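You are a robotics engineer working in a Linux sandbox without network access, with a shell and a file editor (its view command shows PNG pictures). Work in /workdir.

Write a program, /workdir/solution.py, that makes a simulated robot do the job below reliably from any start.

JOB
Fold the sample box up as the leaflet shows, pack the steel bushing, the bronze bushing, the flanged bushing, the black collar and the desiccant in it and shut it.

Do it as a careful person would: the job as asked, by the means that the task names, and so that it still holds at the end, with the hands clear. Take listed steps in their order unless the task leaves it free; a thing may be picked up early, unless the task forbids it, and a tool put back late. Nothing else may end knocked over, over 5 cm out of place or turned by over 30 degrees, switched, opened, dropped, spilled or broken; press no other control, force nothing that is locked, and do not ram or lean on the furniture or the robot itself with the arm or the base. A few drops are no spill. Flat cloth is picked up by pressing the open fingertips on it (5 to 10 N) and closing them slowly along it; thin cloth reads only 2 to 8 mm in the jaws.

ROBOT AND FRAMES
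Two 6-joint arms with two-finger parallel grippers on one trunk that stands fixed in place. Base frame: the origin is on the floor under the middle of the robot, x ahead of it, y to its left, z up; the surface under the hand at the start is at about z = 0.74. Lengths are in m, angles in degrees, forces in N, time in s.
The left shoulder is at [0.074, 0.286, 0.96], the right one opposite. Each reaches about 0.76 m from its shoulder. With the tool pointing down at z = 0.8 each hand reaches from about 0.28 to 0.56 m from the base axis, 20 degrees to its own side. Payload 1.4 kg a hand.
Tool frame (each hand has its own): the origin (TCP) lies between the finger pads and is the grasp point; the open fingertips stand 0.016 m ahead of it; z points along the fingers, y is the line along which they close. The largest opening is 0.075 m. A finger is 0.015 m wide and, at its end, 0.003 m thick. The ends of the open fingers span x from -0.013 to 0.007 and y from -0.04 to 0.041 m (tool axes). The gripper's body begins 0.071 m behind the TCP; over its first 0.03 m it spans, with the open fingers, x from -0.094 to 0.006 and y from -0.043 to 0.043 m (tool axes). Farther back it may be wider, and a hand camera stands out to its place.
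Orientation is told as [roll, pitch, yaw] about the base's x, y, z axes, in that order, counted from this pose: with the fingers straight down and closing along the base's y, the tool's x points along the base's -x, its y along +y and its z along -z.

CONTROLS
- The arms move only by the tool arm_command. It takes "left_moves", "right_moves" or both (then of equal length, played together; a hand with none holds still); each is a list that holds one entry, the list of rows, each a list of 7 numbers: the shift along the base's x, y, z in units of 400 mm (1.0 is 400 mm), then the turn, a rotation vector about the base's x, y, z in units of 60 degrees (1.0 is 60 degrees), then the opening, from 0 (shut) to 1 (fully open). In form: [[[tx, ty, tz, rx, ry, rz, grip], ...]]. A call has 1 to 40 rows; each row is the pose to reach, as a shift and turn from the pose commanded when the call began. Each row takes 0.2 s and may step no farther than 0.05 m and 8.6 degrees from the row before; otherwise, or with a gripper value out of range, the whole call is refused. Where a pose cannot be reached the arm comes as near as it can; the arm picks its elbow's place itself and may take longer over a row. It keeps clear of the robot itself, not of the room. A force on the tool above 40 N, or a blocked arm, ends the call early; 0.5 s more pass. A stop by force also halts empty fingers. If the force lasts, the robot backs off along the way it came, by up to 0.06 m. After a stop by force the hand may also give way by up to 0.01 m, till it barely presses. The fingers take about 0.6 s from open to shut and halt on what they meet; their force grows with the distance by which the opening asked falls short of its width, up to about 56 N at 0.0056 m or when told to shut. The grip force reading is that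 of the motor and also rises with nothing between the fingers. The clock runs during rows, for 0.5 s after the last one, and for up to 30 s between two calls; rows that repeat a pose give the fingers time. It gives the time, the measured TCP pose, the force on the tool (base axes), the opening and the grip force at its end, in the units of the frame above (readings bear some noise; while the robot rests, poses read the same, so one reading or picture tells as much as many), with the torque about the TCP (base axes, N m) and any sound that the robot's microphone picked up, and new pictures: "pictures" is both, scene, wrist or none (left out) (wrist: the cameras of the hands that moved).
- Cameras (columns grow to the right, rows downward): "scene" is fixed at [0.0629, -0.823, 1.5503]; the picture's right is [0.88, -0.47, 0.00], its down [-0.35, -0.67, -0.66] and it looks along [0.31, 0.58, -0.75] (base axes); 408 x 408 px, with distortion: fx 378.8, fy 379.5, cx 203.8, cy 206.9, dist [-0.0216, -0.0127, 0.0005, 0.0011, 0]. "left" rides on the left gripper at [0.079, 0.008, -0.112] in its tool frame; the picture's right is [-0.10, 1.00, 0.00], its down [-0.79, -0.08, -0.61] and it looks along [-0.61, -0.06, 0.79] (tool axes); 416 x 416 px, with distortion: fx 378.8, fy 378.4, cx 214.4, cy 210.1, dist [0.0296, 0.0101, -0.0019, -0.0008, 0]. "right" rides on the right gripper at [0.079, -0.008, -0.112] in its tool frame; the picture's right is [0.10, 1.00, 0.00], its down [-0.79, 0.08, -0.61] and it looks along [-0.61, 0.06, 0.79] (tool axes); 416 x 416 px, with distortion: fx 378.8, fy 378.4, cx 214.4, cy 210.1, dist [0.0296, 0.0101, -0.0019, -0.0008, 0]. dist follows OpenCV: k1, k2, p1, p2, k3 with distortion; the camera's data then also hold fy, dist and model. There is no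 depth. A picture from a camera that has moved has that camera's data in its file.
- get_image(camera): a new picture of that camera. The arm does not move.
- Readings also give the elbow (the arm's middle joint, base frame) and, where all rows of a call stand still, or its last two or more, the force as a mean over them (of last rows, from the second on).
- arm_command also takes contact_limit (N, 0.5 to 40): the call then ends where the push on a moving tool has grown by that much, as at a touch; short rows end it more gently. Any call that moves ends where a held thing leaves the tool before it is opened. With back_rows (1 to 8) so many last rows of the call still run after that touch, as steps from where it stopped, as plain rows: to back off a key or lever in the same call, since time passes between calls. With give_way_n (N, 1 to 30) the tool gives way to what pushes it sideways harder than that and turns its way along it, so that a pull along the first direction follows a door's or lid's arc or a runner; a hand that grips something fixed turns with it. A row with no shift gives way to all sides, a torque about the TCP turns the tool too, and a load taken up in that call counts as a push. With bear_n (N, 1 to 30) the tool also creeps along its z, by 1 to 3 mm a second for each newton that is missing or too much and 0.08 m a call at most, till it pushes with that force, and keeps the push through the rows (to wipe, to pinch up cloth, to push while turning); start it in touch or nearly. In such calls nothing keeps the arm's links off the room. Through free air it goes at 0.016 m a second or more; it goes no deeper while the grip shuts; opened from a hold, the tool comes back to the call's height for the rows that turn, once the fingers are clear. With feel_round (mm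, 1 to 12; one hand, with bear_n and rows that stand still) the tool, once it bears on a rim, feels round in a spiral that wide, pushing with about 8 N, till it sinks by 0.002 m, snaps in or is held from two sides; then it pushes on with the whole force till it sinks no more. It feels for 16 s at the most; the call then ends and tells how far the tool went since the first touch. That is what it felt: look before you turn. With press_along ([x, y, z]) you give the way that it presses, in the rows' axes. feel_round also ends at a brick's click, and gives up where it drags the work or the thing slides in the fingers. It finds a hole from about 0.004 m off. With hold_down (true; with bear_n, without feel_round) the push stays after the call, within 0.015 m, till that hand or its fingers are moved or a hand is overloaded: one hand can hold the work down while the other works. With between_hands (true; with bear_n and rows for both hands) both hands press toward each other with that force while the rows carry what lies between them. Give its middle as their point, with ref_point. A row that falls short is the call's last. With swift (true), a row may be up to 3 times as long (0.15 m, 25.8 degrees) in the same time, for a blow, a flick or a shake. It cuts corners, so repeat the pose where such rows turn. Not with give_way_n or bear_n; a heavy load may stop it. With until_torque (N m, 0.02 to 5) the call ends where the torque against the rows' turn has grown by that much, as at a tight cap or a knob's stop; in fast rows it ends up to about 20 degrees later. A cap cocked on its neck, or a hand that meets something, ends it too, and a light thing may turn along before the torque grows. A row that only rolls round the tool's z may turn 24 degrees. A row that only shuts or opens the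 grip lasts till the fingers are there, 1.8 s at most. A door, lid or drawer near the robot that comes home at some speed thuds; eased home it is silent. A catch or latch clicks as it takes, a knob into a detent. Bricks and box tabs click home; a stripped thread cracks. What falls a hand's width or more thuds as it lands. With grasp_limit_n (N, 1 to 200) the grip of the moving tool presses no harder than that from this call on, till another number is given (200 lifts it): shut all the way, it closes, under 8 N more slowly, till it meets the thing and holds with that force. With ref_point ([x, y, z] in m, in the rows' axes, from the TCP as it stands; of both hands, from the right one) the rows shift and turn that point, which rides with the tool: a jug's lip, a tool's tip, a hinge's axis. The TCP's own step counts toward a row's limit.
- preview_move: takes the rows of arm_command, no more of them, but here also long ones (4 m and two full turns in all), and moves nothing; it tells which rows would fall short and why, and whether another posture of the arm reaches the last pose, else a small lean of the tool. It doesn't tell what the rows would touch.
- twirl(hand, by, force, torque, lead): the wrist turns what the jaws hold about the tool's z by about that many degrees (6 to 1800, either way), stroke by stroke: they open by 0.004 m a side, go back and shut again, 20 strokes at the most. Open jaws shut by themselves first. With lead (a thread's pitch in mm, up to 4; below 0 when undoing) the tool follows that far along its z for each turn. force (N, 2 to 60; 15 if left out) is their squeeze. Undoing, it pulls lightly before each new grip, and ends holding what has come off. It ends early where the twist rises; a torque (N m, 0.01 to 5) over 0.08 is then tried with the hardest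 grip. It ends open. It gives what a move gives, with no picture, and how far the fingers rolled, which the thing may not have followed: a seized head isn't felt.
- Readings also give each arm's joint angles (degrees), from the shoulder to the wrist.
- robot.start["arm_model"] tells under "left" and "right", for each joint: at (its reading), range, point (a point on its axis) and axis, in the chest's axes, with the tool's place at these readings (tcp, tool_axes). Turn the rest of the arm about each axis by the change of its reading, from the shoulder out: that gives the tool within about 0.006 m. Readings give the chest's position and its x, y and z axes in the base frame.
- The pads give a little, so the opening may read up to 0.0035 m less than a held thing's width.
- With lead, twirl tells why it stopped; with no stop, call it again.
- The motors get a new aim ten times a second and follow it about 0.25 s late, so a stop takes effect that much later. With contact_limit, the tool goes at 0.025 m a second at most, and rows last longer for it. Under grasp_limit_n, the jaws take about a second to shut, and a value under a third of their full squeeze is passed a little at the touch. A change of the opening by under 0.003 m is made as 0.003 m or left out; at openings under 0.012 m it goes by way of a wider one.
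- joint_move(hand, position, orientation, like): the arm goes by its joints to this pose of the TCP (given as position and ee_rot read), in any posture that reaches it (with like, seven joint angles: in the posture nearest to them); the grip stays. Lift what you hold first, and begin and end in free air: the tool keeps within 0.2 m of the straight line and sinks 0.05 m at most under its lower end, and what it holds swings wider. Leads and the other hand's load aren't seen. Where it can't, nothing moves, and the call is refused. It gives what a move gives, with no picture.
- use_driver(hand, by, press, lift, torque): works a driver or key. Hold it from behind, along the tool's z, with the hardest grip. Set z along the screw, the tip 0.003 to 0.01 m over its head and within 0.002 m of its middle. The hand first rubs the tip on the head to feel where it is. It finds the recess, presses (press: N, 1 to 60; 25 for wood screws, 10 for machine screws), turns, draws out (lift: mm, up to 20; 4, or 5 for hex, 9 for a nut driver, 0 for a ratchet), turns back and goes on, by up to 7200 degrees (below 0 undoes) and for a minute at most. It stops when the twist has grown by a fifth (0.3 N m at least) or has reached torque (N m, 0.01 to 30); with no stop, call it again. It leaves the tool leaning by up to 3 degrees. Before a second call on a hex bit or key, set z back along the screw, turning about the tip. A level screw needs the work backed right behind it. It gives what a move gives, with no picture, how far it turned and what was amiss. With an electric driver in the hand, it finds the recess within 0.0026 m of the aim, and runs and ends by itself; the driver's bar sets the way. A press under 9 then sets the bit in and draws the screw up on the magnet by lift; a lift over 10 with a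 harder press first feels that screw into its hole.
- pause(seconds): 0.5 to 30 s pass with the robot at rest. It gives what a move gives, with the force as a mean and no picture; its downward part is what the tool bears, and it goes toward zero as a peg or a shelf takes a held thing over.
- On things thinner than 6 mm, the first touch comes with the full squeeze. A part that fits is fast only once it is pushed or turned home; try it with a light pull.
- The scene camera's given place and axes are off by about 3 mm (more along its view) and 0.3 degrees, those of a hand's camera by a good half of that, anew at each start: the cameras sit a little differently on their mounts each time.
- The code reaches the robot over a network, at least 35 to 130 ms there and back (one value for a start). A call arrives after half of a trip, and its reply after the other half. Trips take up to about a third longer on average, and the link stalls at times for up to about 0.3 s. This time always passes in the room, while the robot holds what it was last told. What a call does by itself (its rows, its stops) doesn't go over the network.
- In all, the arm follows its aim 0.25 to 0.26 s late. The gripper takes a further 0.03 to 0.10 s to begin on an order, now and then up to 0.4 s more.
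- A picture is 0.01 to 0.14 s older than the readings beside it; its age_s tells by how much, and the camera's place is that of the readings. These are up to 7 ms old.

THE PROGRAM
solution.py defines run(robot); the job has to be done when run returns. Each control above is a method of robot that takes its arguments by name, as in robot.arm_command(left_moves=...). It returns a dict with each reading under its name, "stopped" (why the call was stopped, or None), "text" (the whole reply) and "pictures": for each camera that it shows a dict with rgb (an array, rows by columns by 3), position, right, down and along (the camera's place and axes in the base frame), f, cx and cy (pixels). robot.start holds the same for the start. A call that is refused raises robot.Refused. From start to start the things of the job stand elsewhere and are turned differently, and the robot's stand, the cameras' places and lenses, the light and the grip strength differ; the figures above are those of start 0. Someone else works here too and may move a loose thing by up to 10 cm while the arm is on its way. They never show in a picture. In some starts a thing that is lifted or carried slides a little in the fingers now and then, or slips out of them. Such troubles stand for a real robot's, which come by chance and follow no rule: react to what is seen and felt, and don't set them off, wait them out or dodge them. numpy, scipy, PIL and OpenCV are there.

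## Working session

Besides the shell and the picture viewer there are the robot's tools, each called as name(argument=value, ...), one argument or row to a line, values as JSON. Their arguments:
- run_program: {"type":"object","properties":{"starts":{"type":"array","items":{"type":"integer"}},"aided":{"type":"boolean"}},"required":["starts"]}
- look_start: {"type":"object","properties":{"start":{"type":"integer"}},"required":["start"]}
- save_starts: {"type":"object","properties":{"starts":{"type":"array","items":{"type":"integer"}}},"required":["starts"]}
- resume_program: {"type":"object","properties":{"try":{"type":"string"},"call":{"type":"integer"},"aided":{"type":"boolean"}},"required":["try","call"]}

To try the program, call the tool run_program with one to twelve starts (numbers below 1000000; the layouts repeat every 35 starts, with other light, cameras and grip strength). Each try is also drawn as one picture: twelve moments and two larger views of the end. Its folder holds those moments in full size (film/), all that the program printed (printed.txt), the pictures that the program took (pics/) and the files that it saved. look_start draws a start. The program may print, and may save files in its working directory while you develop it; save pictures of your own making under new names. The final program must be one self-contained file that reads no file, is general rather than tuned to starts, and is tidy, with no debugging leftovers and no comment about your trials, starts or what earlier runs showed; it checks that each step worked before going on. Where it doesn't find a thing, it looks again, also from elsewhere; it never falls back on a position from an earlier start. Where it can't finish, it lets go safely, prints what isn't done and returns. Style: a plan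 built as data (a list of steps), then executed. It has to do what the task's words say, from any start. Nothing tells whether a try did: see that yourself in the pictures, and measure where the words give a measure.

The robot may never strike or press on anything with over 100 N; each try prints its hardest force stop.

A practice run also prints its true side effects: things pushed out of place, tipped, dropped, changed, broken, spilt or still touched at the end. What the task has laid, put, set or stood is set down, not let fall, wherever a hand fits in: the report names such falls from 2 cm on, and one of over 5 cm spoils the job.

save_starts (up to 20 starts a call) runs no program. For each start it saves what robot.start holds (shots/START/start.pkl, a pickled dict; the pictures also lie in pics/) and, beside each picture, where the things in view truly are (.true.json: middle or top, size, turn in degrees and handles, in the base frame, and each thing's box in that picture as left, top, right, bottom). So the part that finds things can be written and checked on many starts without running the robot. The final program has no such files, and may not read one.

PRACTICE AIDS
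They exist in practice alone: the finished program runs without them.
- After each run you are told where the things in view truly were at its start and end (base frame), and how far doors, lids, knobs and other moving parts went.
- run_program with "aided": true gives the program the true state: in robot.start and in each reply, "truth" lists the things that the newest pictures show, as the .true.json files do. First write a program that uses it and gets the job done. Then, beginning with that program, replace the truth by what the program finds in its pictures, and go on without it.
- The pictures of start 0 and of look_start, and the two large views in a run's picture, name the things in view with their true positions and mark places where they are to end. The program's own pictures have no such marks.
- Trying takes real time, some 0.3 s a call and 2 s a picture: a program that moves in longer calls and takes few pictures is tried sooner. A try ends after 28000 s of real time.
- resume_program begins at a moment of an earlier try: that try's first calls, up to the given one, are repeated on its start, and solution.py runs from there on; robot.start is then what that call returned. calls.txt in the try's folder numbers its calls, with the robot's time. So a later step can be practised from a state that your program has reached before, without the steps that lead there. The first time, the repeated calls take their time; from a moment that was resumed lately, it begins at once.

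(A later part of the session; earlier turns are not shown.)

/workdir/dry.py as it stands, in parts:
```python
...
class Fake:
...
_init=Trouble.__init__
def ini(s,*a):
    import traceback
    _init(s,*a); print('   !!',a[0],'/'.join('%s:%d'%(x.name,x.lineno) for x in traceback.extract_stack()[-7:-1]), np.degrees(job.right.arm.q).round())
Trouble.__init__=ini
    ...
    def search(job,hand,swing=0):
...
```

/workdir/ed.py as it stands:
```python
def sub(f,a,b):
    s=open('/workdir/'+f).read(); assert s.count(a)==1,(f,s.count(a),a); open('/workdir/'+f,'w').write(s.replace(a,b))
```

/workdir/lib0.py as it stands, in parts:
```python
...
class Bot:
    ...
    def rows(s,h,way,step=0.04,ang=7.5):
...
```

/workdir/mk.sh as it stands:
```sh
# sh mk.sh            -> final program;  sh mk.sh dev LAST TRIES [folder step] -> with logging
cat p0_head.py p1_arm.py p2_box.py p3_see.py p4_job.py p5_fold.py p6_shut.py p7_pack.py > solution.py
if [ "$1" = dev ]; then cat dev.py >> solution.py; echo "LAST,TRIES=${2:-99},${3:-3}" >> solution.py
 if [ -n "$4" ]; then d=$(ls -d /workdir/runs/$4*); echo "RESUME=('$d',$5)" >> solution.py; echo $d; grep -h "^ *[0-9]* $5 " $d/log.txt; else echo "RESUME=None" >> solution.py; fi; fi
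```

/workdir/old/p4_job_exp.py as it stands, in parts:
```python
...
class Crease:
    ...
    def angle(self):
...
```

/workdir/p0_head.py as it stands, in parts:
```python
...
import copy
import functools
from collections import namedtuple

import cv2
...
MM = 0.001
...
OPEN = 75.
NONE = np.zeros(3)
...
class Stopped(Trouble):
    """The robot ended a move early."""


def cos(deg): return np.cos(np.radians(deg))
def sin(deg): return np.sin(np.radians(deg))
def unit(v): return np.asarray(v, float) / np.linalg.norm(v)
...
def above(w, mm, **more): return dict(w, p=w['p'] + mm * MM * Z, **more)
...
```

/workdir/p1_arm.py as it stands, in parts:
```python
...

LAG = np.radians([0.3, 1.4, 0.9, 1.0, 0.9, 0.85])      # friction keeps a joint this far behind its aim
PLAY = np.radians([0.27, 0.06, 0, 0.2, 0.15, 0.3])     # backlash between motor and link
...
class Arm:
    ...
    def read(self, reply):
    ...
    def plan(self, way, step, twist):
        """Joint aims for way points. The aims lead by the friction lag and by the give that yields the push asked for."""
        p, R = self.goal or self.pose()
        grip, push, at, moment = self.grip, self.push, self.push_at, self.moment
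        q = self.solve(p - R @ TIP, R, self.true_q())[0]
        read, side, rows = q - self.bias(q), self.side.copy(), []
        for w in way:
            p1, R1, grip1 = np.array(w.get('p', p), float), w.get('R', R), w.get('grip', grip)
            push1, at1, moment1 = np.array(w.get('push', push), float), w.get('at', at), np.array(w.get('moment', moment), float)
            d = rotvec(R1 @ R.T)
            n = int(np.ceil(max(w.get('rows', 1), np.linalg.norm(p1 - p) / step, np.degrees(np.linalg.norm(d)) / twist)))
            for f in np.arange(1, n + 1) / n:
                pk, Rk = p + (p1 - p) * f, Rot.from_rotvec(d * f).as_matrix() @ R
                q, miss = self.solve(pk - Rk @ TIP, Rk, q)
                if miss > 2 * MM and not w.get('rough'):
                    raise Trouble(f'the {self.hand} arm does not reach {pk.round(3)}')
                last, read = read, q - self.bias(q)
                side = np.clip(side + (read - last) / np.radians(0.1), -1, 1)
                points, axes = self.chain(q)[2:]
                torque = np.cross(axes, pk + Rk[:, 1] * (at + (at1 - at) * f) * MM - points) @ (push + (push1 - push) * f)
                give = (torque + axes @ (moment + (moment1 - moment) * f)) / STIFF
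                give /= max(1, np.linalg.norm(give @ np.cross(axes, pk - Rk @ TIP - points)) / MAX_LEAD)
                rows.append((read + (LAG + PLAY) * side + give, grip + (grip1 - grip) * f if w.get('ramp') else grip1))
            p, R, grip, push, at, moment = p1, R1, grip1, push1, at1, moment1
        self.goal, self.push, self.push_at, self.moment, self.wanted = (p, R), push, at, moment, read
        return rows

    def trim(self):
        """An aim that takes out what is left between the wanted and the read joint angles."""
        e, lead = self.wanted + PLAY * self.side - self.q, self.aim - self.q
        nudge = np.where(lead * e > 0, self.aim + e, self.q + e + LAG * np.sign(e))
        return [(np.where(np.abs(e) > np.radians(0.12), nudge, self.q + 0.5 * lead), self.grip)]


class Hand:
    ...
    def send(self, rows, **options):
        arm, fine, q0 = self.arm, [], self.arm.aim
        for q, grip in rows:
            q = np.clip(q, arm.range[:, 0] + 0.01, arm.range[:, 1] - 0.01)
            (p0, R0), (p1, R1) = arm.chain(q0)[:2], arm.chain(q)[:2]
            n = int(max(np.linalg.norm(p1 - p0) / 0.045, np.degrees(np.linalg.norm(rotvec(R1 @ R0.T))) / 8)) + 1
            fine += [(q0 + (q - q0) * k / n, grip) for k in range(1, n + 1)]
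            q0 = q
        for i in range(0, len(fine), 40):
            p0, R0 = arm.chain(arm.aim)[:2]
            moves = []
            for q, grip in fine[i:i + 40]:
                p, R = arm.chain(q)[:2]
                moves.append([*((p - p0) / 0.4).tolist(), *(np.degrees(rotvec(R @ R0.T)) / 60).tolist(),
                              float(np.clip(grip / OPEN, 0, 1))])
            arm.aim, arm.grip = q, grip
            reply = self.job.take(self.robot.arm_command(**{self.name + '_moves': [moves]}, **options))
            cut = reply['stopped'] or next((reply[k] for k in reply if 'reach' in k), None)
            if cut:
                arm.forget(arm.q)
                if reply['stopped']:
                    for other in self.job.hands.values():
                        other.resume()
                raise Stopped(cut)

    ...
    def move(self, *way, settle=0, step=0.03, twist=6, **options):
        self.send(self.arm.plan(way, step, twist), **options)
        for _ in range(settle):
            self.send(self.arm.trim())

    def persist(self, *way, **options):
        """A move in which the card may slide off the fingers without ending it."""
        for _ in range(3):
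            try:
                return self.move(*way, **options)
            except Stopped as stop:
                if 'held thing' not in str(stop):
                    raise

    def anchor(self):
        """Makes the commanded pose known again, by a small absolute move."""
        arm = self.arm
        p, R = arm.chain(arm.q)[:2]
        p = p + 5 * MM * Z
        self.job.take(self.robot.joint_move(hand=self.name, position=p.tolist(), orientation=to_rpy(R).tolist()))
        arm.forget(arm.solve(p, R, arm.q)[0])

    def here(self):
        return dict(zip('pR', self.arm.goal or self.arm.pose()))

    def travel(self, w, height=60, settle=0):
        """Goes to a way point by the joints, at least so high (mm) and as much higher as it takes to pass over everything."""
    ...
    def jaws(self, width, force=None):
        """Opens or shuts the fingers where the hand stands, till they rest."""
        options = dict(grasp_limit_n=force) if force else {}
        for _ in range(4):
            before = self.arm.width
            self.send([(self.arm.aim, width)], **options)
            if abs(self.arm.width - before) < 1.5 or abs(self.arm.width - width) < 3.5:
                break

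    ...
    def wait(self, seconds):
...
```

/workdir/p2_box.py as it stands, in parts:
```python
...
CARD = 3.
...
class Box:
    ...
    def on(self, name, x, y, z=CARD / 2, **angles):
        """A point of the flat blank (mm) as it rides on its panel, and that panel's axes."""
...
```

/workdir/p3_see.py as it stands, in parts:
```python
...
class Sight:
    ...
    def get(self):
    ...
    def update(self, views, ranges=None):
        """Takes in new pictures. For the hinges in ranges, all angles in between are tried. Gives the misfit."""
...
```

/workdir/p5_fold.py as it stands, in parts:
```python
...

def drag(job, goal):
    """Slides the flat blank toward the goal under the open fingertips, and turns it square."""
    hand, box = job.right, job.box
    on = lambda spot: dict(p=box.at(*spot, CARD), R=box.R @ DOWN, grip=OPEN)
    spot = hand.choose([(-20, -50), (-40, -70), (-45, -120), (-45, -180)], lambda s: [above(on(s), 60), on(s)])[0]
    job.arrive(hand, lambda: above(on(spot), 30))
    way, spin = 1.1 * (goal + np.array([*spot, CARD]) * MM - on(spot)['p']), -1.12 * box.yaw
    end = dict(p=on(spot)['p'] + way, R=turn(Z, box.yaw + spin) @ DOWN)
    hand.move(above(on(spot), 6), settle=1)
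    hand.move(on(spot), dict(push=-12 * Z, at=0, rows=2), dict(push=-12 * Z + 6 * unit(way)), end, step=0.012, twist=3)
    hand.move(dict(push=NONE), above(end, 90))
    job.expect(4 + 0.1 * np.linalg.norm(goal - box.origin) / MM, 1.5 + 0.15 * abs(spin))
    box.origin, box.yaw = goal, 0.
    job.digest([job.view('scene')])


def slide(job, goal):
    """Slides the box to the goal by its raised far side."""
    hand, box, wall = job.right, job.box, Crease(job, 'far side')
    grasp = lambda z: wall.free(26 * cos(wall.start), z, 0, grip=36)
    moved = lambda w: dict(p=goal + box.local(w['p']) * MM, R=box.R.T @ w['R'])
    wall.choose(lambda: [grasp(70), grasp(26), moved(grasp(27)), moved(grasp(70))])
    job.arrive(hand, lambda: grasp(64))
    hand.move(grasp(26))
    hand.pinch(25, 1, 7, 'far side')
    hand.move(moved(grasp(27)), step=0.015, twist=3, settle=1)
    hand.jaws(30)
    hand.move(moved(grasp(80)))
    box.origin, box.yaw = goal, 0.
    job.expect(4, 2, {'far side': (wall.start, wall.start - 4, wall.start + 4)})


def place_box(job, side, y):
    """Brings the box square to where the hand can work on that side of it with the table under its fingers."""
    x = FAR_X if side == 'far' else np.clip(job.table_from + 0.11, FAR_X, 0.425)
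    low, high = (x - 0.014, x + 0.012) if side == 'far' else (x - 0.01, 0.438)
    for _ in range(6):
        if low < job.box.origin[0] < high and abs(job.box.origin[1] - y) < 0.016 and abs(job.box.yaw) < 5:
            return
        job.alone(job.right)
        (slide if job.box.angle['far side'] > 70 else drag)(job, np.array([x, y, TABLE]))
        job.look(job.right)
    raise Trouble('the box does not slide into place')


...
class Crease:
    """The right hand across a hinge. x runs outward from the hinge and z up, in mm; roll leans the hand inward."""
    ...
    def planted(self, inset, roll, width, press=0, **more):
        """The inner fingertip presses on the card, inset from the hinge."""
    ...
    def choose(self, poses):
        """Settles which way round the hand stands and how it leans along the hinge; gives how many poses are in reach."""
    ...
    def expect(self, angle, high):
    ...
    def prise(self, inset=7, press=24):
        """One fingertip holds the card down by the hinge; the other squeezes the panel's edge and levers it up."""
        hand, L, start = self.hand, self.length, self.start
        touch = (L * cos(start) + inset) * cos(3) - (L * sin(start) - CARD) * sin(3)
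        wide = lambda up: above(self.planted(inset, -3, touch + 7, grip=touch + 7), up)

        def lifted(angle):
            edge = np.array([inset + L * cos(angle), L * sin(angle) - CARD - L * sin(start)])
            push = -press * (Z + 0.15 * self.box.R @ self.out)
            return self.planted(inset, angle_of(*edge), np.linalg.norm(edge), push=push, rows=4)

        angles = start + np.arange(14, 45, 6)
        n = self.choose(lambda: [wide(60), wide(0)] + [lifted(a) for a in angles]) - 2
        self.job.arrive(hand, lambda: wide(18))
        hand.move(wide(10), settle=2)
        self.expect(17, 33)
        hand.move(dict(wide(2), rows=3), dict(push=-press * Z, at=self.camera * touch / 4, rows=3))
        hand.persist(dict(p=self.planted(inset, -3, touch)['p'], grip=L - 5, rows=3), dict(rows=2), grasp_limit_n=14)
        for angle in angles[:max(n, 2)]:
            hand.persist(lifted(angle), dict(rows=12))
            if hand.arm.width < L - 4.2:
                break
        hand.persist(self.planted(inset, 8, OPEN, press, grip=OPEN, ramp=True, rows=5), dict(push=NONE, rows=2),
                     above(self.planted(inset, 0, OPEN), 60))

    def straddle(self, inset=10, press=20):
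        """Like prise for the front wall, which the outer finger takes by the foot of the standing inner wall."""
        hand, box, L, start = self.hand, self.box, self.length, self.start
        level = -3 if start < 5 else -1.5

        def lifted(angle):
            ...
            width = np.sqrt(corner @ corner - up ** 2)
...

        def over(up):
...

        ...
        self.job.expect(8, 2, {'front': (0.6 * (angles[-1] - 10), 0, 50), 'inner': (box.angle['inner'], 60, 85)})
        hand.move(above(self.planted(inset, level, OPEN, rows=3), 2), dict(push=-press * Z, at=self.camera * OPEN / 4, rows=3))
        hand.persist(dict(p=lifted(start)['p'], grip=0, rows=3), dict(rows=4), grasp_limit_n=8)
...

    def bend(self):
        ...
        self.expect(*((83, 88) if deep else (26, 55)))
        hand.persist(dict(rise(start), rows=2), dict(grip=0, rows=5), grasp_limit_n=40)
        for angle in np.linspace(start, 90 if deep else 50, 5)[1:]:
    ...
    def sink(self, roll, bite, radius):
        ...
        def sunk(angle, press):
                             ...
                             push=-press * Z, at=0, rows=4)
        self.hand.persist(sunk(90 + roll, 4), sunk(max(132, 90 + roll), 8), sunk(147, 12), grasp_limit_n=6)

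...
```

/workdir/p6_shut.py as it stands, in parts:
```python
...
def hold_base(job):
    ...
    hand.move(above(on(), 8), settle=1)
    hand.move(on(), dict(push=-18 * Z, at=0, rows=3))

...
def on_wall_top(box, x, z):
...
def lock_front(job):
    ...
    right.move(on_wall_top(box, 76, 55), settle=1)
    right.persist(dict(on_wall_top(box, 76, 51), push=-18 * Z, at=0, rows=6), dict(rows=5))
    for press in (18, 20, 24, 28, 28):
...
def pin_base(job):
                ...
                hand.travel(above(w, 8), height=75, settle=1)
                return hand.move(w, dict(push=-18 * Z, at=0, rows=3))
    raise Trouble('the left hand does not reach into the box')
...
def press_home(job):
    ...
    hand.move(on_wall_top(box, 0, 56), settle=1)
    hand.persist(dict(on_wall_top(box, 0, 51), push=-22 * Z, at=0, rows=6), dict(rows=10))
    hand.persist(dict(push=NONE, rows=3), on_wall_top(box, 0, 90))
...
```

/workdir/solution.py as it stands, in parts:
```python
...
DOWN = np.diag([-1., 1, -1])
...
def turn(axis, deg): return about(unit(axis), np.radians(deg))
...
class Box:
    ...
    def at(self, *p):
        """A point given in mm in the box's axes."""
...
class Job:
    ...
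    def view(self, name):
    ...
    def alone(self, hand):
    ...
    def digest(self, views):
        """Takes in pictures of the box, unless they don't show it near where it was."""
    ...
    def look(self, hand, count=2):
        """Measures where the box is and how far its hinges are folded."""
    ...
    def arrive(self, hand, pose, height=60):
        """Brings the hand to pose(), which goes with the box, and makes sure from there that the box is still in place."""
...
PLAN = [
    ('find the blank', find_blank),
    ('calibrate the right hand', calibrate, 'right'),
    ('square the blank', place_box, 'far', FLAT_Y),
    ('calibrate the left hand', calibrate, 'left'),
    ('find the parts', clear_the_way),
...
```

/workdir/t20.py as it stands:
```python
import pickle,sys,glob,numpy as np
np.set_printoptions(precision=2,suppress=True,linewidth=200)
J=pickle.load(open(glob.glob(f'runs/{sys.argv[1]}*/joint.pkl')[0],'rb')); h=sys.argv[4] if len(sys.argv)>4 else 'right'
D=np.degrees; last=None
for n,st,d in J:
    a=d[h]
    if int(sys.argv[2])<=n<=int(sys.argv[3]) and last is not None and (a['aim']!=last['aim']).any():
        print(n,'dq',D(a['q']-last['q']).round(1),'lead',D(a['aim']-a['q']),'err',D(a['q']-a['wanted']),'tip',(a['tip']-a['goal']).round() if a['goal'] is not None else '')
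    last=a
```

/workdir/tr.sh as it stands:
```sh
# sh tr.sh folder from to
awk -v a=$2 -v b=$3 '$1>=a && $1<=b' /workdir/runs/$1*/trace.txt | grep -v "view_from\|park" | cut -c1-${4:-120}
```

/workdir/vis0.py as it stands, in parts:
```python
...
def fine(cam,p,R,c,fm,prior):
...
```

```bash
cd /workdir && python3 t20.py 081_start3 74 78 | cut -d' ' -f1,2- | sed 's/dq.*lead/lead/' | cut -c1-150; python3 t20.py 081_start3 110 115 | sed 's/dq.*lead/lead/' | cut -c1-150;  sh tr.sh 081_start3 186 200 | grep prise| cut -c1-100; python3 t20.py 081_start3 189 198 | sed 's/dq.*lead/lead/' | cut -c1-150
```

```text
74 lead [ 0.05 -2.08 -0.55  0.46 -0.16  0.26] err [ 0.12  0.34 -0.35  0.34 -0.24  0.26] tip [ 0.  1. -1.]
75 lead [-0.06  8.12  3.66 -4.58 -5.79  0.17] err [ 0.11  0.51  0.63 -0.91 -0.94  0.3 ] tip [-3.  3. -6.]
76 lead [ 0.06  5.69  3.49 -4.26 -5.69  0.43] err [ 0.2  -0.03  0.77 -1.22 -1.04  0.41] tip [-1.  3. -4.]
77 lead [ 0.25  4.14  3.62  4.23 -2.7   2.  ] err [ 0.32 -0.05  0.8  -0.55 -0.9   0.53] tip [-4.  3. -4.]
78 lead [ 0.16  3.55  3.06  5.52 -2.29  2.02] err [ 0.41 -0.1   1.12 -0.28 -0.83  0.7 ] tip [-8.  3. -5.]
110 lead [-0.11 -0.76 -1.09  0.69 -0.07 -0.69] err [-0.25  0.17  0.19  0.11 -0.41 -0.09] tip [-1.  1. -2.]
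111 lead [-0.21  8.14  3.52 -4.42 -5.9  -1.11] err [-0.29  0.41  0.73 -1.03 -0.85 -0.36] tip [-2.  2. -6.]
112 lead [-0.02  5.84  2.99 -3.89 -5.79 -0.52] err [-0.31 -0.28  1.23 -1.56 -0.96 -0.47] tip [-1.  2. -4.]
113 lead [ 0.51  4.09  3.59  4.49 -3.03  2.41] err [ 0.06 -0.02  0.85 -0.7  -0.61  0.14] tip [-4.  0. -4.]
114 lead [ 0.37  3.34  3.46  6.01 -2.95  2.48] err [ 0.2   0.08  0.73 -0.64 -0.18  0.26] tip [-4.  0. -4.]
115 lead [ 0.35  2.99  2.49  7.57 -2.25  2.35] err [ 0.22 -0.08  1.47 -1.   -0.44  0.53] tip [-8.  1. -6.]
188 422 r prise:1060/arrive:880 [-116   -3   36] w63 [-3  1  1] |418 -291 -0.5 0| fs=85
189 422 r prise:1061 [-129   -2   24] w63 [0 0 2] |418 -291 -0.5 0| fs=85
190 423 r prise:1061 [-117   -1   29] w63 [ 0  0 -2] |418 -291 -0.5 0| fs=85
191 424 r prise:1061 [-125    1   28] w63 [ 2  0 -1] |418 -291 -0.5 0| fs=85
192 426 r prise:1063 [-135    0   12] w63 [-2 -1 24] |418 -291 -0.3 0| fs=85
193 428 r prise:1064 [-126    0   13] w51 [-4 -2 26] |418 -291 -0.6 0| fs=85
194 431 r prise:1066 [-119    0   21] w50 [-5 -1 26] |418 -291 -0.6 0| ns=15 fs=85
195 435 r prise:1066 [-116    0   23] w50 [-6 -1 25] |418 -291 -0.5 0| ns=21 fs=85
196 439 r prise:1066 [-114    1   25] w50 [-6 -2 25] |418 -291 -0.5 0| ns=27 fs=85
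197 443 r prise:1066 [-111    0   27] w48 [-6  0 25] |418 -291 -0.5 0| ns=33 fs=85
198 447 r prise:1066 [-109    0   27] w44 [-7 -1 23] |421 -291 -0.6 0| ns=35 fs=85
199 450 r prise:1066 [-106    0   28] w44 [-7 -1 21] |421 -291 -0.6 0| ns=40 fs=85
200 453 r prise:1069 [-129    0   81] w75 [2 2 0] |421 -291 -0.6 0| ns=17 fs=85
189 lead [-0.16  1.01  0.36 -1.03  0.38  0.63] err [-0.41  0.45  0.54 -0.17  0.67  0.25] tip [-6. -1. -3.]
190 lead [ 0.07 -1.17 -0.56  0.32 -0.77  0.19] err [-0.04 -0.17 -0.34 -1.01  0.02  0.38] tip [ 7. -2.  1.]
191 lead [ 0.05 -0.19  0.21  0.74 -0.65  0.11] err [-0.05 -0.56  0.69 -0.62 -0.27  0.37] tip [-1.  0.  0.]
192 lead [0.36 4.22 2.49 1.96 5.   0.47] err [-0.25  1.26  1.08 -0.38  0.39  0.31] tip [-12.   1.  -7.]
193 lead [0.64 4.43 1.62 1.37 7.25 0.46] err [-0.2   1.11  0.15  0.22  0.24  0.37] tip [-6. -1. -5.]
194 lead [ 0.61  4.3   0.67 -7.06  6.21  2.49] err [-0.07  0.93 -0.38  0.33  0.11  0.51] tip [-0. -1. -3.]
195 lead [ 0.63  4.4   0.26 -9.84  5.89  2.96] err [-0.08  0.83 -0.22 -0.07  0.01  0.57] tip [ 0. -1. -3.]
196 lead [  0.58   4.49  -0.1  -12.67   5.47   3.41] err [-0.03  0.75 -0.12 -0.37  0.01  0.63] tip [ 1. -1. -4.]
197 lead [  0.54   4.11   0.06 -16.01   4.99   3.91] err [ 0.    1.13 -0.54 -0.07  0.07  0.63] tip [ 2. -1. -4.]
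198 lead [  0.49   4.3   -0.64 -18.3    4.39   4.25] err [ 0.06  0.94 -0.09 -0.71  0.24  0.75] tip [ 1. -1. -6.]
```

```bash
cd /workdir && python3 - <<'E'
from ed import sub
sub('p0_head.py','''    """The robot ended a move early."""
''','''    """The robot ended a move early, on the way to the way point with this number."""

    def __init__(self, why, way_point):
        super().__init__(why)
        self.way_point = way_point
''')
sub('p0_head.py',"import functools\n","import functools\nimport re\n")
sub('p1_arm.py',"[0.3, 1.4, 0.9, 1.0, 0.9, 0.85]","[0.3, 1.25, 0.7, 0.9, 0.7, 0.7]")
sub('p1_arm.py',"""        for w in way:
            p1, R1, grip1""","""        for number, w in enumerate(way):
            p1, R1, grip1""")
sub('p1_arm.py',"if w.get('ramp') else grip1))","if w.get('ramp') else grip1, number))")
sub('p1_arm.py',"self.q + 0.5 * lead), self.grip)]","self.q + 0.5 * lead), self.grip, 0)] * 2")
sub('p1_arm.py',"        for q, grip in rows:","        for q, grip, number in rows:")
sub('p1_arm.py',"k / n, grip) for k","k / n, grip, number) for k")
sub('p1_arm.py',"for q, grip in fine[i:i + 40]","for q, grip, _ in fine[i:i + 40]")
sub('p1_arm.py',"                raise Stopped(cut)","""                row = re.search(r'row (\\d+)', str(cut))
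                raise Stopped(cut, fine[min(i + int(row[1]) if row else i + 1, len(fine)) - 1][2])""")
sub('p1_arm.py',"""        self.send(self.arm.plan(way, step, twist), **options)
""","""        rows = self.arm.plan(way, step, twist)
        self.send(rows + rows[-1:] * (3 if settle else 0), **options)
""")
s=open('p1_arm.py').read()
a=s.index("    def persist("); b=s.index("    def anchor(")
s=s[:a]+'''    def persist(self, *way, **options):
        """A move at the card that goes on where the card slides off the fingers, and after a single jolt."""
        arm, full, jolts = self.arm, [], 0
        state = dict(self.here(), grip=arm.grip, push=arm.push, at=arm.push_at, moment=arm.moment)
        for w in way:
            state.update({key: w[key] for key in state if key in w})
            full.append({**w, **state})
        for _ in range(5):
            try:
                return self.move(*full, **options)
            except Stopped as stop:
                jolts += 'held thing' not in str(stop)
                if jolts > 1:
                    raise
                full = full[stop.way_point:]

    def bear(self, w, force, at=0):
        """Touches down gently at the way point, then presses down with that force."""
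        self.persist(dict(w, rows=3), dict(push=-4 * Z, at=at, rows=4), dict(push=-force * Z, rows=3))

'''+s[b:]
s=s.replace("self.send([(self.arm.aim, width)], **options)","self.send([(self.arm.aim, width, 0)], **options)")
open('p1_arm.py','w').write(s)
sub('p5_fold.py',"""    hand.move(on(spot), dict(push=-12 * Z, at=0, rows=2), dict(push=-12 * Z + 6 * unit(way)), end, step=0.012, twist=3)
""","""    hand.bear(on(spot), 16)
    hand.persist(dict(push=-16 * Z + 4 * way / max(0.03, np.linalg.norm(way)), rows=2), end, step=0.012, twist=3)
""")
sub('p5_fold.py',"hand.move(dict(push=NONE), above(end, 90))","hand.move(dict(push=NONE, rows=2), above(end, 90))")
sub('p5_fold.py',"1.1 * (goal + np.array([*spot, CARD]) * MM - on(spot)['p']), -1.12 * box.yaw","1.05 * (goal + np.array([*spot, CARD]) * MM - on(spot)['p']), -1.1 * box.yaw")
sub('p5_fold.py',"""        touch = (L * cos(start) + inset) * cos(3) - (L * sin(start) - CARD) * sin(3)
        wide = lambda up: above(self.planted(inset, -3, touch + 7, grip=touch + 7), up)
""","""        touch = (L * cos(start) + inset) * cos(3) - (L * sin(start) - CARD) * sin(3)
        level = -4.5 - 1.5 * self.out[0]                # a pressing arm flexes, which lifts the fingertip farther from the robot
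        wide = lambda up: above(self.planted(inset, level, touch + 7, grip=touch + 7), up)
""")
sub('p5_fold.py',"""        hand.move(dict(wide(2), rows=3), dict(push=-press * Z, at=self.camera * touch / 4, rows=3))
        hand.persist(dict(p=self.planted(inset, -3, touch)['p'], grip=L - 5, rows=3), dict(rows=2), grasp_limit_n=14)
""","""        hand.bear(wide(3), press, self.camera * touch / 4)
        hand.persist(dict(p=self.planted(inset, level, touch)['p'], grip=L - 5, rows=3), dict(rows=2), grasp_limit_n=9)
""")
sub('p5_fold.py',"hand.persist(lifted(angle), dict(rows=12))","hand.persist(lifted(angle), dict(rows=12), grasp_limit_n=14)")
sub('p5_fold.py',"        hand.move(wide(10), settle=2)","        hand.move(wide(10), settle=1)")
sub('p5_fold.py',"hand.move(above(self.planted(inset, level, OPEN, rows=3), 2), dict(push=-press * Z, at=self.camera * OPEN / 4, rows=3))","hand.bear(above(self.planted(inset, level, OPEN), 3), press, self.camera * OPEN / 4)")
sub('p5_fold.py',"level = -3 if start < 5 else -1.5","level = -4 if start < 5 else -1.5")
sub('p5_fold.py',"hand.persist(dict(rise(start), rows=2), dict(grip=0, rows=5), grasp_limit_n=40)","hand.persist(dict(rise(start), rows=4), dict(grip=0, rows=8, ramp=True), grasp_limit_n=40)")
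sub('p5_fold.py',"sunk(max(132, 90 + roll), 8), sunk(147, 12)","sunk(max(132, 90 + roll), 8), sunk(145, 11)")
sub('p6_shut.py',"    hand.move(on(), dict(push=-18 * Z, at=0, rows=3))","    hand.bear(on(), 18)")
sub('p6_shut.py',"return hand.move(w, dict(push=-18 * Z, at=0, rows=3))","return hand.bear(w, 18)")
sub('p6_shut.py',"    right.persist(dict(on_wall_top(box, 76, 51), push=-18 * Z, at=0, rows=6), dict(rows=5))","    right.bear(on_wall_top(box, 76, 51), 18)")
sub('p6_shut.py',"    hand.persist(dict(on_wall_top(box, 0, 51), push=-22 * Z, at=0, rows=6), dict(rows=10))","    hand.bear(on_wall_top(box, 0, 51), 22)\n    hand.wait(2)")
sub('dry.py',"_init(s,*a); print","_init(s,*a[:1]); print")
E
python3 dry.py 18 3 | cut -c1-150; sh mk.sh dev 13 2
```

```text
18 done t1290 n514 p70 cpu11
   reach (8, 1) 17 18
   carry black collar right 44 [ 0.36 -0.06] True
3 done t1292 n538 p72 cpu11
```

run_program(
  starts=[3,8],
  aided=true,
)

```text
start 3: the program ran to its end; ended at 942 s after 409 calls; force stops 0; side effects: none; picture: runs/082_start3/film.png
truly, at the start (base frame, m): sample box middle [0.475, -0.254, 0.741], turned -177.0 degrees; steel bushing middle [0.459, 0.195, 0.75], turned -119.0 degrees; sample box inside top [0.475, -0.256, 0.743], turned -177.0 degrees; bronze bushing middle [0.541, 0.221, 0.75], turned 93.0 degrees; flanged bushing middle [0.418, 0.116, 0.75], turned -21.0 degrees; black collar middle [0.676, -0.057, 0.748], turned -53.0 degrees; desiccant middle [0.6, 0.054, 0.75], turned -130.0 degrees; sample box right front ear middle [0.35, -0.152, 0.741], turned to -0.0 degrees (shut 90.0, open 0.0); sample box right side middle [0.355, -0.26, 0.741], turned to 0.0 degrees (shut 90.0, open 0.0); sample box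 front wall middle [0.47, -0.149, 0.741], turned to -0.0 degrees (shut 90.0, open 0.0); sample box wall top middle [0.469, -0.122, 0.741], turned to -0.0 degrees (shut 90.0, open 0.0); sample box inner wall middle [0.468, -0.096, 0.741], turned to 0.0 degrees (shut 90.0, open 0.0); sample box right back ear middle [0.36, -0.364, 0.741], turned to 0.0 degrees (shut 90.0, open 0.0); sample box back wall middle [0.48, -0.359, 0.741], turned to -0.0 degrees (shut 90.0, open 0.0); sample box left front ear middle [0.59, -0.141, 0.741], turned to -0.0 degrees (shut 90.0, open 0.0); sample box left side middle [0.595, -0.248, 0.741], turned to 0.0 degrees (shut 90.0, open 0.0)
truly, at the end (base frame, m): sample box middle [0.365, -0.29, 0.741], turned -176.0 degrees; steel bushing middle [0.459, 0.195, 0.75], turned -119.0 degrees; sample box inside top [0.365, -0.291, 0.743], turned -176.0 degrees; bronze bushing middle [0.541, 0.221, 0.75], turned 93.0 degrees; flanged bushing middle [0.418, 0.116, 0.75], turned -21.0 degrees; black collar middle [0.676, -0.057, 0.748], turned -53.0 degrees; desiccant middle [0.6, 0.054, 0.75], turned -130.0 degrees; sample box right back ear middle [0.253, -0.403, 0.742], turned to 0.1 degrees (shut 90.0, open 0.0); sample box back wall middle [0.372, -0.395, 0.741], turned to 0.0 degrees (shut 90.0, open 0.0); sample box right lid wing middle [0.27, -0.505, 0.742], turned to 0.1 degrees (shut 90.0, open 0.0); sample box lid middle [0.38, -0.494, 0.741], turned to -0.0 degrees (shut 90.0, open 0.0); sample box right side middle [0.245, -0.298, 0.742], turned to 0.1 degrees (shut 90.0, open 0.0); sample box lid flap middle [0.387, -0.59, 0.741], turned to 0.0 degrees (shut 90.0, open 0.0); sample box left back ear middle [0.492, -0.385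, 0.742], turned to 0.5 degrees (shut 90.0, open 0.0); sample box left lid wing middle [0.49, -0.489, 0.742], turned to 0.2 degrees (shut 90.0, open 0.0); sample box right front ear middle [0.237, -0.191, 0.742], turned to -0.0 degrees (shut 90.0, open 0.0)
truly, parts that move: sample box right front ear turns from 90 (shut) to 0 (open) degrees: -0 at the start, -0 to -0 on the way, -0 at the end; sample box right side turns from 90 (shut) to 0 (open) degrees: 0 at the start, 0 to 0.2 on the way, 0.1 at the end; sample box front wall turns from 90 (shut) to 0 (open) degrees: -0 at the start, -0 to 0.2 on the way, 0.1 at the end; sample box wall top turns from 90 (shut) to 0 (open) degrees: -0 at the start, -0 to -0 on the way, -0 at the end; sample box inner wall turns from 90 (shut) to 0 (open) degrees: 0 at the start, 0 to 0 on the way, -0 at the end; sample box right back ear turns from 90 (shut) to 0 (open) degrees: 0 at the start, 0 to 0.1 on the way, 0.1 at the end; sample box back wall turns from 90 (shut) to 0 (open) degrees: -0 at the start, -0 to 0.3 on the way, 0 at the end; sample box left front ear turns from 90 (shut) to 0 (open) degrees: -0 at the start, -0 to 0.3 on the way, 0.3 at the end
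2: the box does not slide into place
5: the far side does not stay up
5: the box does not slide into place
FAILED 5 fold up the far side
t942 cpu26 |365 -290 3.9 0|

start 8: the program ran to its end; ended at 438 s after 204 calls; force stops 0; side effects: none; picture: runs/082_start8/film.png
truly, at the start (base frame, m): sample box middle [0.463, -0.286, 0.741], turned 158.0 degrees; steel bushing middle [0.562, -0.028, 0.75], turned -143.0 degrees; sample box inside top [0.463, -0.288, 0.743], turned 158.0 degrees; bronze bushing middle [0.392, 0.102, 0.75], turned -161.0 degrees; flanged bushing middle [0.7, 0.034, 0.75], turned -60.0 degrees; black collar middle [0.444, -0.042, 0.748], turned -108.0 degrees; desiccant middle [0.401, 0.033, 0.75], turned 35.0 degrees; sample box right side middle [0.352, -0.241, 0.741], turned to 0.0 degrees (shut 90.0, open 0.0); sample box right back ear middle [0.313, -0.338, 0.741], turned to 0.0 degrees (shut 90.0, open 0.0); sample box back wall middle [0.423, -0.384, 0.741], turned to -0.0 degrees (shut 90.0, open 0.0); sample box right front ear middle [0.393, -0.142, 0.741], turned to -0.0 degrees (shut 90.0, open 0.0); sample box right lid wing middle [0.282, -0.438, 0.741], turned to 0.0 degrees (shut 90.0, open 0.0); sample box front wall middle [0.503, -0.189, 0.741], turned to -0.0 degrees (shut 90.0, open 0.0); sample box wall top middle [0.513, -0.164, 0.741], turned to -0.0 degrees (shut 90.0, open 0.0); sample box lid middle [0.386, -0.476, 0.741], turned to -0.0 degrees (shut 90.0, open 0.0); sample box inner wall middle [0.523, -0.14, 0.741], turned to -0.0 degrees (shut 90.0, open 0.0)
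truly, at the end (base frame, m): sample box middle [0.398, -0.284, 0.741], turned 174.0 degrees; steel bushing middle [0.562, -0.028, 0.75], turned -143.0 degrees; sample box inside top [0.398, -0.285, 0.743], turned 174.0 degrees; bronze bushing middle [0.392, 0.102, 0.75], turned -161.0 degrees; flanged bushing middle [0.7, 0.034, 0.75], turned -60.0 degrees; black collar middle [0.444, -0.042, 0.748], turned -108.0 degrees; desiccant middle [0.401, 0.033, 0.75], turned 35.0 degrees; sample box right back ear middle [0.267, -0.374, 0.742], turned to 0.2 degrees (shut 90.0, open 0.0); sample box right lid wing middle [0.265, -0.478, 0.742], turned to 0.0 degrees (shut 90.0, open 0.0); sample box back wall middle [0.386, -0.388, 0.741], turned to 0.0 degrees (shut 90.0, open 0.0); sample box lid middle [0.375, -0.487, 0.741], turned to -0.0 degrees (shut 90.0, open 0.0); sample box right side middle [0.278, -0.27, 0.742], turned to 0.2 degrees (shut 90.0, open 0.0); sample box lid flap middle [0.364, -0.582, 0.741], turned to -0.0 degrees (shut 90.0, open 0.0); sample box left lid wing middle [0.484, -0.503, 0.742], turned to 0.2 degrees (shut 90.0, open 0.0); sample box left back ear middle [0.505, -0.401, 0.742], turned to 0.1 degrees (shut 90.0, open 0.0); sample box right front ear middle [0.291, -0.163, 0.742], turned to -0.0 degrees (shut 90.0, open 0.0)
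truly, parts that move: sample box right side turns from 90 (shut) to 0 (open) degrees: 0 at the start, 0 to 0.2 on the way, 0.2 at the end; sample box right back ear turns from 90 (shut) to 0 (open) degrees: 0 at the start, 0 to 0.2 on the way, 0.2 at the end; sample box back wall turns from 90 (shut) to 0 (open) degrees: -0 at the start, -0 to 0.1 on the way, 0 at the end; sample box right front ear turns from 90 (shut) to 0 (open) degrees: -0 at the start, -0 to -0 on the way, -0 at the end; sample box right lid wing turns from 90 (shut) to 0 (open) degrees: 0 at the start, 0 to 0 on the way, 0 at the end; sample box front wall turns from 90 (shut) to 0 (open) degrees: -0 at the start, -0 to -0 on the way, 0 at the end; sample box wall top turns from 90 (shut) to 0 (open) degrees: -0 at the start, -0 to -0 on the way, 0 at the end; sample box lid turns from 90 (shut) to 0 (open) degrees: -0 at the start, -0 to -0 on the way, -0 at the end
2: the box does not slide into place
2: the box does not slide into place
FAILED 2 square the blank
t438 cpu13 |398 -284 -6.4 0|
```

```bash
cd /workdir; grep "drag" runs/082_start8/trace.txt | grep -v arrive | head -18 | cut -c1-100; python3 t20.py 082_start8 29 47 | sed 's/dq.*lead/lead/' | cut -c1-120 | head -14; grep "prise" runs/082_start3/trace.txt | grep -v arrive | head -8 | cut -c1-100
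```

```text
30 67 r place_box:1013/drag:980 [-30 -45  24] w75 [ 0 -1  1] |463 -286 -22.2 0| 
31 68 r place_box:1013/drag:980 [-28 -45  25] w75 [ 0 -1 -2] |463 -286 -22.2 0| 
32 71 r drag:981/bear:252 [-28 -46  18] w75 [ 1  1 19] |463 -286 -22.2 0| 
33 74 r place_box:1013/drag:982 [-77 -73  17] w75 [ 8  0 11] |427 -290 -17.9 0| 
34 75 r place_box:1013/drag:983 [-82 -74 110] w75 [-2  0 -2] |424 -290 -17.7 0| 
45 104 r place_box:1013/drag:980 [-29 -45  24] w75 [1 0 2] |424 -290 -17.7 0| 
46 105 r place_box:1013/drag:980 [-29 -45  24] w75 [ 1  0 -3] |424 -290 -17.7 0| 
47 107 r drag:981/bear:252 [-29 -45  18] w75 [-1 -2 19] |424 -290 -17.7 0| 
48 110 r place_box:1013/drag:982 [-49 -51  18] w75 [ 7  1 12] |417 -290 -15.6 0| 
49 111 r place_box:1013/drag:983 [-51 -51 109] w75 [ 0  0 -3] |417 -290 -15.6 0| 
59 130 r place_box:1013/drag:980 [-31 -47  24] w75 [-1  0  1] |417 -290 -15.6 0| 
60 131 r place_box:1013/drag:980 [-27 -47  25] w75 [-1  1 -2] |417 -290 -15.6 0| 
61 134 r drag:981/bear:252 [-29 -47  18] w75 [ 1  1 18] |417 -290 -15.6 0| 
62 136 r place_box:1013/drag:982 [-44 -46  18] w75 [ 5  0 13] |414 -288 -14.3 0| 
63 138 r place_box:1013/drag:983 [-44 -46 109] w75 [-1  0 -2] |413 -288 -14.5 0| 
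74 166 r place_box:1013/drag:980 [-30 -44  24] w75 [0 0 1] |413 -288 -14.5 0| 
75 167 r place_box:1013/drag:980 [-31 -44  25] w75 [-4  1  0] |413 -288 -14.5 0| 
76 170 r drag:981/bear:252 [-29 -44  18] w75 [ 0  0 18] |413 -288 -14.5 0| 
29 lead [ 0.16  0.44 -0.61  0.54 -0.28 -0.1 ] err [ 0.34  0.33  0.01  0.56 -0.03  0.3 ] tip [-2. -0. -1.]
30 lead [ 0.24  0.99  0.5  -0.85 -0.29 -0.01] err [ 0.31  0.32  0.2  -0.25 -0.02  0.28] tip [-2.  0. -2.]
31 lead [ 0.05 -1.49 -0.62 -0.54 -0.21 -0.29] err [ 0.38  0.3  -0.08 -0.13  0.04  0.35] tip [-0.  1. -1.]
32 lead [ 0.34  5.06  2.24 -4.26  0.74  0.14] err [ 0.23  0.3   0.34 -0.72  0.2   0.3 ] tip [-1.  0. -3.]
33 lead [-0.02  2.5   3.41  3.63  0.8  -2.49] err [ 0.37  0.12  0.07 -2.99 -0.13  1.41] tip [10.  5. -3.]
34 lead [ 0.04 -0.87 -0.97  2.65 -0.12 -0.47] err [ 0.53 -0.44  0.27 -1.55 -0.47 -0.53] tip [ 6.  4. -0.]
36 lead [ 0.18  1.43 -1.22  0.9   0.71  0.86] err [ 0.39 -0.12  0.52  0.2   0.14  0.14] tip [-2. -1. -1.]
38 lead [-0.38 -1.54  0.82 -0.77 -0.86 -2.13] err [13.62  2.83 -4.43  1.32  7.88 41.72] tip [ 3. 66.  1.]
39 lead [-0.27 -1.43  0.69 -0.66 -0.8  -0.8 ] err [-0.3   0.12  0.01 -0.44 -0.05 -0.2 ] tip [ 0. -1. -1.]
41 lead [ 0.33  1.17 -0.1  -0.52  0.56  0.47] err [ 0.24  0.14  0.8  -0.58  0.29  0.53] tip [-4. -1. -3.]
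42 lead [ 0.15  0.64 -0.9   0.95 -0.69 -0.65] err [ 0.25  0.08  0.8  -0.25  0.14  0.25] tip [-4. -1. -3.]
44 lead [ 0.31  1.   -0.14  0.36  0.17 -0.21] err [ 0.26  0.08  0.83 -0.26  0.23  0.25] tip [-4. -1. -3.]
45 lead [ 0.33  0.88  0.58 -0.79  0.45 -0.16] err [ 0.24  0.43  0.12 -0.31  0.23  0.24] tip [-2. -0. -3.]
46 lead [ 0.15 -1.55 -0.75 -0.42  0.3  -0.41] err [ 0.25  0.36  0.05 -0.28  0.15  0.25] tip [-1. -0. -2.]
152 327 r prise:1081 [120   1  26] w61 [0 1 1] |400 -286 1.0 0| 
153 328 r prise:1081 [114  -1  24] w61 [0 0 2] |400 -286 1.0 0| 
154 330 r prise:1083/bear:252 [115   0  15] w60 [-5  0 26] |400 -286 1.0 0| 
155 332 r prise:1084 [121   1  14] w44 [ 3  0 20] |401 -286 1.0 0| 
156 336 r prise:1086 [114   2  18] w43 [ 7  0 13] |401 -286 1.0 0| 
157 338 r prise:1089 [138   0  83] w75 [-6  0  2] |397 -286 1.2 0| 
166 356 r prise:1081 [120  -1  25] w63 [1 0 2] |397 -286 1.2 0| 
167 357 r prise:1081 [117  -1  24] w63 [1 0 1] |397 -286 1.2 0| 
```

```bash
cd /workdir && python3 - <<'E'
from ed import sub
s=open('p5_fold.py').read()
a=s.index("def drag("); b=s.index("def slide(")
s=s[:a]+'''def drag(job, goal, press=12):
    """Slides the flat blank to the goal under the open fingertips. It turns only as it slides, so a short way gets loops."""
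    hand, box = job.right, job.box
    on = lambda spot: dict(p=box.at(*spot, CARD), R=box.R @ DOWN, grip=OPEN)
    spot = hand.choose([(-20, -50), (-40, -70), (-45, -120), (-45, -180)], lambda s: [above(on(s), 60), on(s)])[0]
    job.arrive(hand, lambda: above(on(spot), 30))
    shift, spin = goal + np.array([*spot, CARD]) * MM - on(spot)['p'], -box.yaw
    loops = max(0, int(np.ceil((abs(spin) - 5 - 100 * np.linalg.norm(shift)) / 14)))
    spin = np.sign(spin) * min(abs(spin), 14 * loops + 100 * np.linalg.norm(shift))
    share = np.linspace(0, 1, 14 * loops + 6)
    path = [on(spot)['p'] + 1.08 * shift * f + 0.025 * (turn(Z, 360 * loops * f) @ Y - Y) for f in share]
    way = [dict(p=p + 0.011 * unit(p - last), R=turn(Z, box.yaw + 1.15 * spin * f) @ DOWN, push=press * (0.45 * unit(p - last) - Z))
           for last, p, f in zip(path, path[1:], share[1:])]
    hand.move(above(on(spot), 6), settle=1)
    hand.bear(on(spot), press)
    hand.persist(dict(way[0], rows=3), *way[1:], dict(rows=2), step=0.014)
    hand.move(dict(p=path[-1], push=NONE, rows=2), above(way[-1], 90, push=NONE))
    job.expect(5 + 3 * loops + 100 * np.linalg.norm(shift), 1.5 + 0.25 * abs(spin))
    box.origin, box.yaw = goal, box.yaw + spin
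    job.digest([job.view('scene')])


'''+s[b:]
open('p5_fold.py','w').write(s)
sub('p5_fold.py',"    for _ in range(6):\n        if low < job.box.origin[0] < high and abs(job.box.origin[1] - y) < 0.016 and abs(job.box.yaw) < 5:","    walled = job.box.angle['far side'] > 70\n    for _ in range(6):\n        if low < job.box.origin[0] < high and abs(job.box.origin[1] - y) < 0.016 and abs(job.box.yaw) < (5 if walled else 9):")
sub('p5_fold.py',"(slide if job.box.angle['far side'] > 70 else drag)","(slide if walled else drag)")
sub('p5_fold.py',"level = -4.5 - 1.5 * self.out[0]   ","level = -5 - 0.7 * self.out[0]     ")
sub('p5_fold.py',"""        hand.persist(dict(p=self.planted(inset, level, touch)['p'], grip=L - 5, rows=3), dict(rows=2), grasp_limit_n=9)
""","""        hand.persist(dict(grip=L - 5, rows=2), self.planted(inset, level + 4, touch, press, rows=12), grasp_limit_n=5)
""")
E
cat > x1.py <<'E'
def once(job,name):
    place_box(job,'far',-0.24); job.alone(job.right); Crease(job,name).prise(); job.look(job.right,1)
PLAN[2]=('sq',place_box,'far',-0.24)
PLAN[3:]=[(n,once,n) for n in ('far side','far wing','near side','inner','flap')]
E
sh mk.sh dev 13 1; cat x1.py >> solution.py
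```

```text
(no output)
```

run_program(
  starts=[8],
  aided=true,
)

```text
start 8: the program ran to its end; ended at 283 s after 124 calls; force stops 0; side effects: none; picture: runs/083_start8/film.png
truly, at the start (base frame, m): sample box middle [0.463, -0.286, 0.741], turned 158.0 degrees; steel bushing middle [0.562, -0.028, 0.75], turned -143.0 degrees; sample box inside top [0.463, -0.288, 0.743], turned 158.0 degrees; bronze bushing middle [0.392, 0.102, 0.75], turned -161.0 degrees; flanged bushing middle [0.7, 0.034, 0.75], turned -60.0 degrees; black collar middle [0.444, -0.042, 0.748], turned -108.0 degrees; desiccant middle [0.401, 0.033, 0.75], turned 35.0 degrees; sample box right side middle [0.352, -0.241, 0.741], turned to 0.0 degrees (shut 90.0, open 0.0); sample box right back ear middle [0.313, -0.338, 0.741], turned to 0.0 degrees (shut 90.0, open 0.0); sample box back wall middle [0.423, -0.384, 0.741], turned to -0.0 degrees (shut 90.0, open 0.0); sample box right front ear middle [0.393, -0.142, 0.741], turned to -0.0 degrees (shut 90.0, open 0.0); sample box right lid wing middle [0.282, -0.438, 0.741], turned to 0.0 degrees (shut 90.0, open 0.0); sample box front wall middle [0.503, -0.189, 0.741], turned to -0.0 degrees (shut 90.0, open 0.0); sample box wall top middle [0.513, -0.164, 0.741], turned to -0.0 degrees (shut 90.0, open 0.0); sample box lid middle [0.386, -0.476, 0.741], turned to -0.0 degrees (shut 90.0, open 0.0); sample box inner wall middle [0.523, -0.14, 0.741], turned to -0.0 degrees (shut 90.0, open 0.0)
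truly, at the end (base frame, m): sample box middle [0.363, -0.237, 0.742], turned 173.0 degrees; steel bushing middle [0.562, -0.028, 0.75], turned -143.0 degrees; sample box inside top [0.363, -0.238, 0.743], turned 173.0 degrees; bronze bushing middle [0.392, 0.102, 0.75], turned -161.0 degrees; flanged bushing middle [0.7, 0.034, 0.75], turned -60.0 degrees; black collar middle [0.443, -0.034, 0.748], turned -114.0 degrees; desiccant middle [0.401, 0.033, 0.75], turned 35.0 degrees; sample box right lid wing middle [0.229, -0.43, 0.741], turned to -0.0 degrees (shut 90.0, open 0.0); sample box lid middle [0.338, -0.44, 0.741], turned to -0.0 degrees (shut 90.0, open 0.0); sample box back wall middle [0.35, -0.341, 0.741], turned to 0.0 degrees (shut 90.0, open 0.0); sample box right back ear middle [0.231, -0.326, 0.742], turned to 0.2 degrees (shut 90.0, open 0.0); sample box lid flap middle [0.327, -0.535, 0.742], turned to 0.2 degrees (shut 90.0, open 0.0); sample box left lid wing middle [0.447, -0.457, 0.742], turned to 0.1 degrees (shut 90.0, open 0.0); sample box left back ear middle [0.469, -0.355, 0.742], turned to 0.3 degrees (shut 90.0, open 0.0); sample box right side middle [0.244, -0.222, 0.742], turned to 0.4 degrees (shut 90.0, open 0.0); sample box left side middle [0.482, -0.251, 0.742], turned to 0.4 degrees (shut 90.0, open 0.0)
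truly, parts that move: sample box right side turns from 90 (shut) to 0 (open) degrees: 0 at the start, 0 to 0.4 on the way, 0.4 at the end; sample box right back ear turns from 90 (shut) to 0 (open) degrees: 0 at the start, 0 to 0.2 on the way, 0.2 at the end; sample box back wall turns from 90 (shut) to 0 (open) degrees: -0 at the start, -0.1 to 0.1 on the way, 0 at the end; sample box right front ear turns from 90 (shut) to 0 (open) degrees: -0 at the start, -0 to 0.3 on the way, 0.2 at the end; sample box right lid wing turns from 90 (shut) to 0 (open) degrees: 0 at the start, 0 to 0 on the way, -0 at the end; sample box front wall turns from 90 (shut) to 0 (open) degrees: -0 at the start, -0 to 0.2 on the way, -0 at the end; sample box wall top turns from 90 (shut) to 0 (open) degrees: -0 at the start, -0 to 0.1 on the way, 0.1 at the end; sample box lid turns from 90 (shut) to 0 (open) degrees: -0 at the start, -0.1 to 0.1 on the way, -0 at the end
5: row 2 (row 2: the arm would meet the robot's body; short by 0.004 m and 1.0 degrees)
FAILED 5 near side
t282 cpu8 |363 -237 -6.9 0|
```

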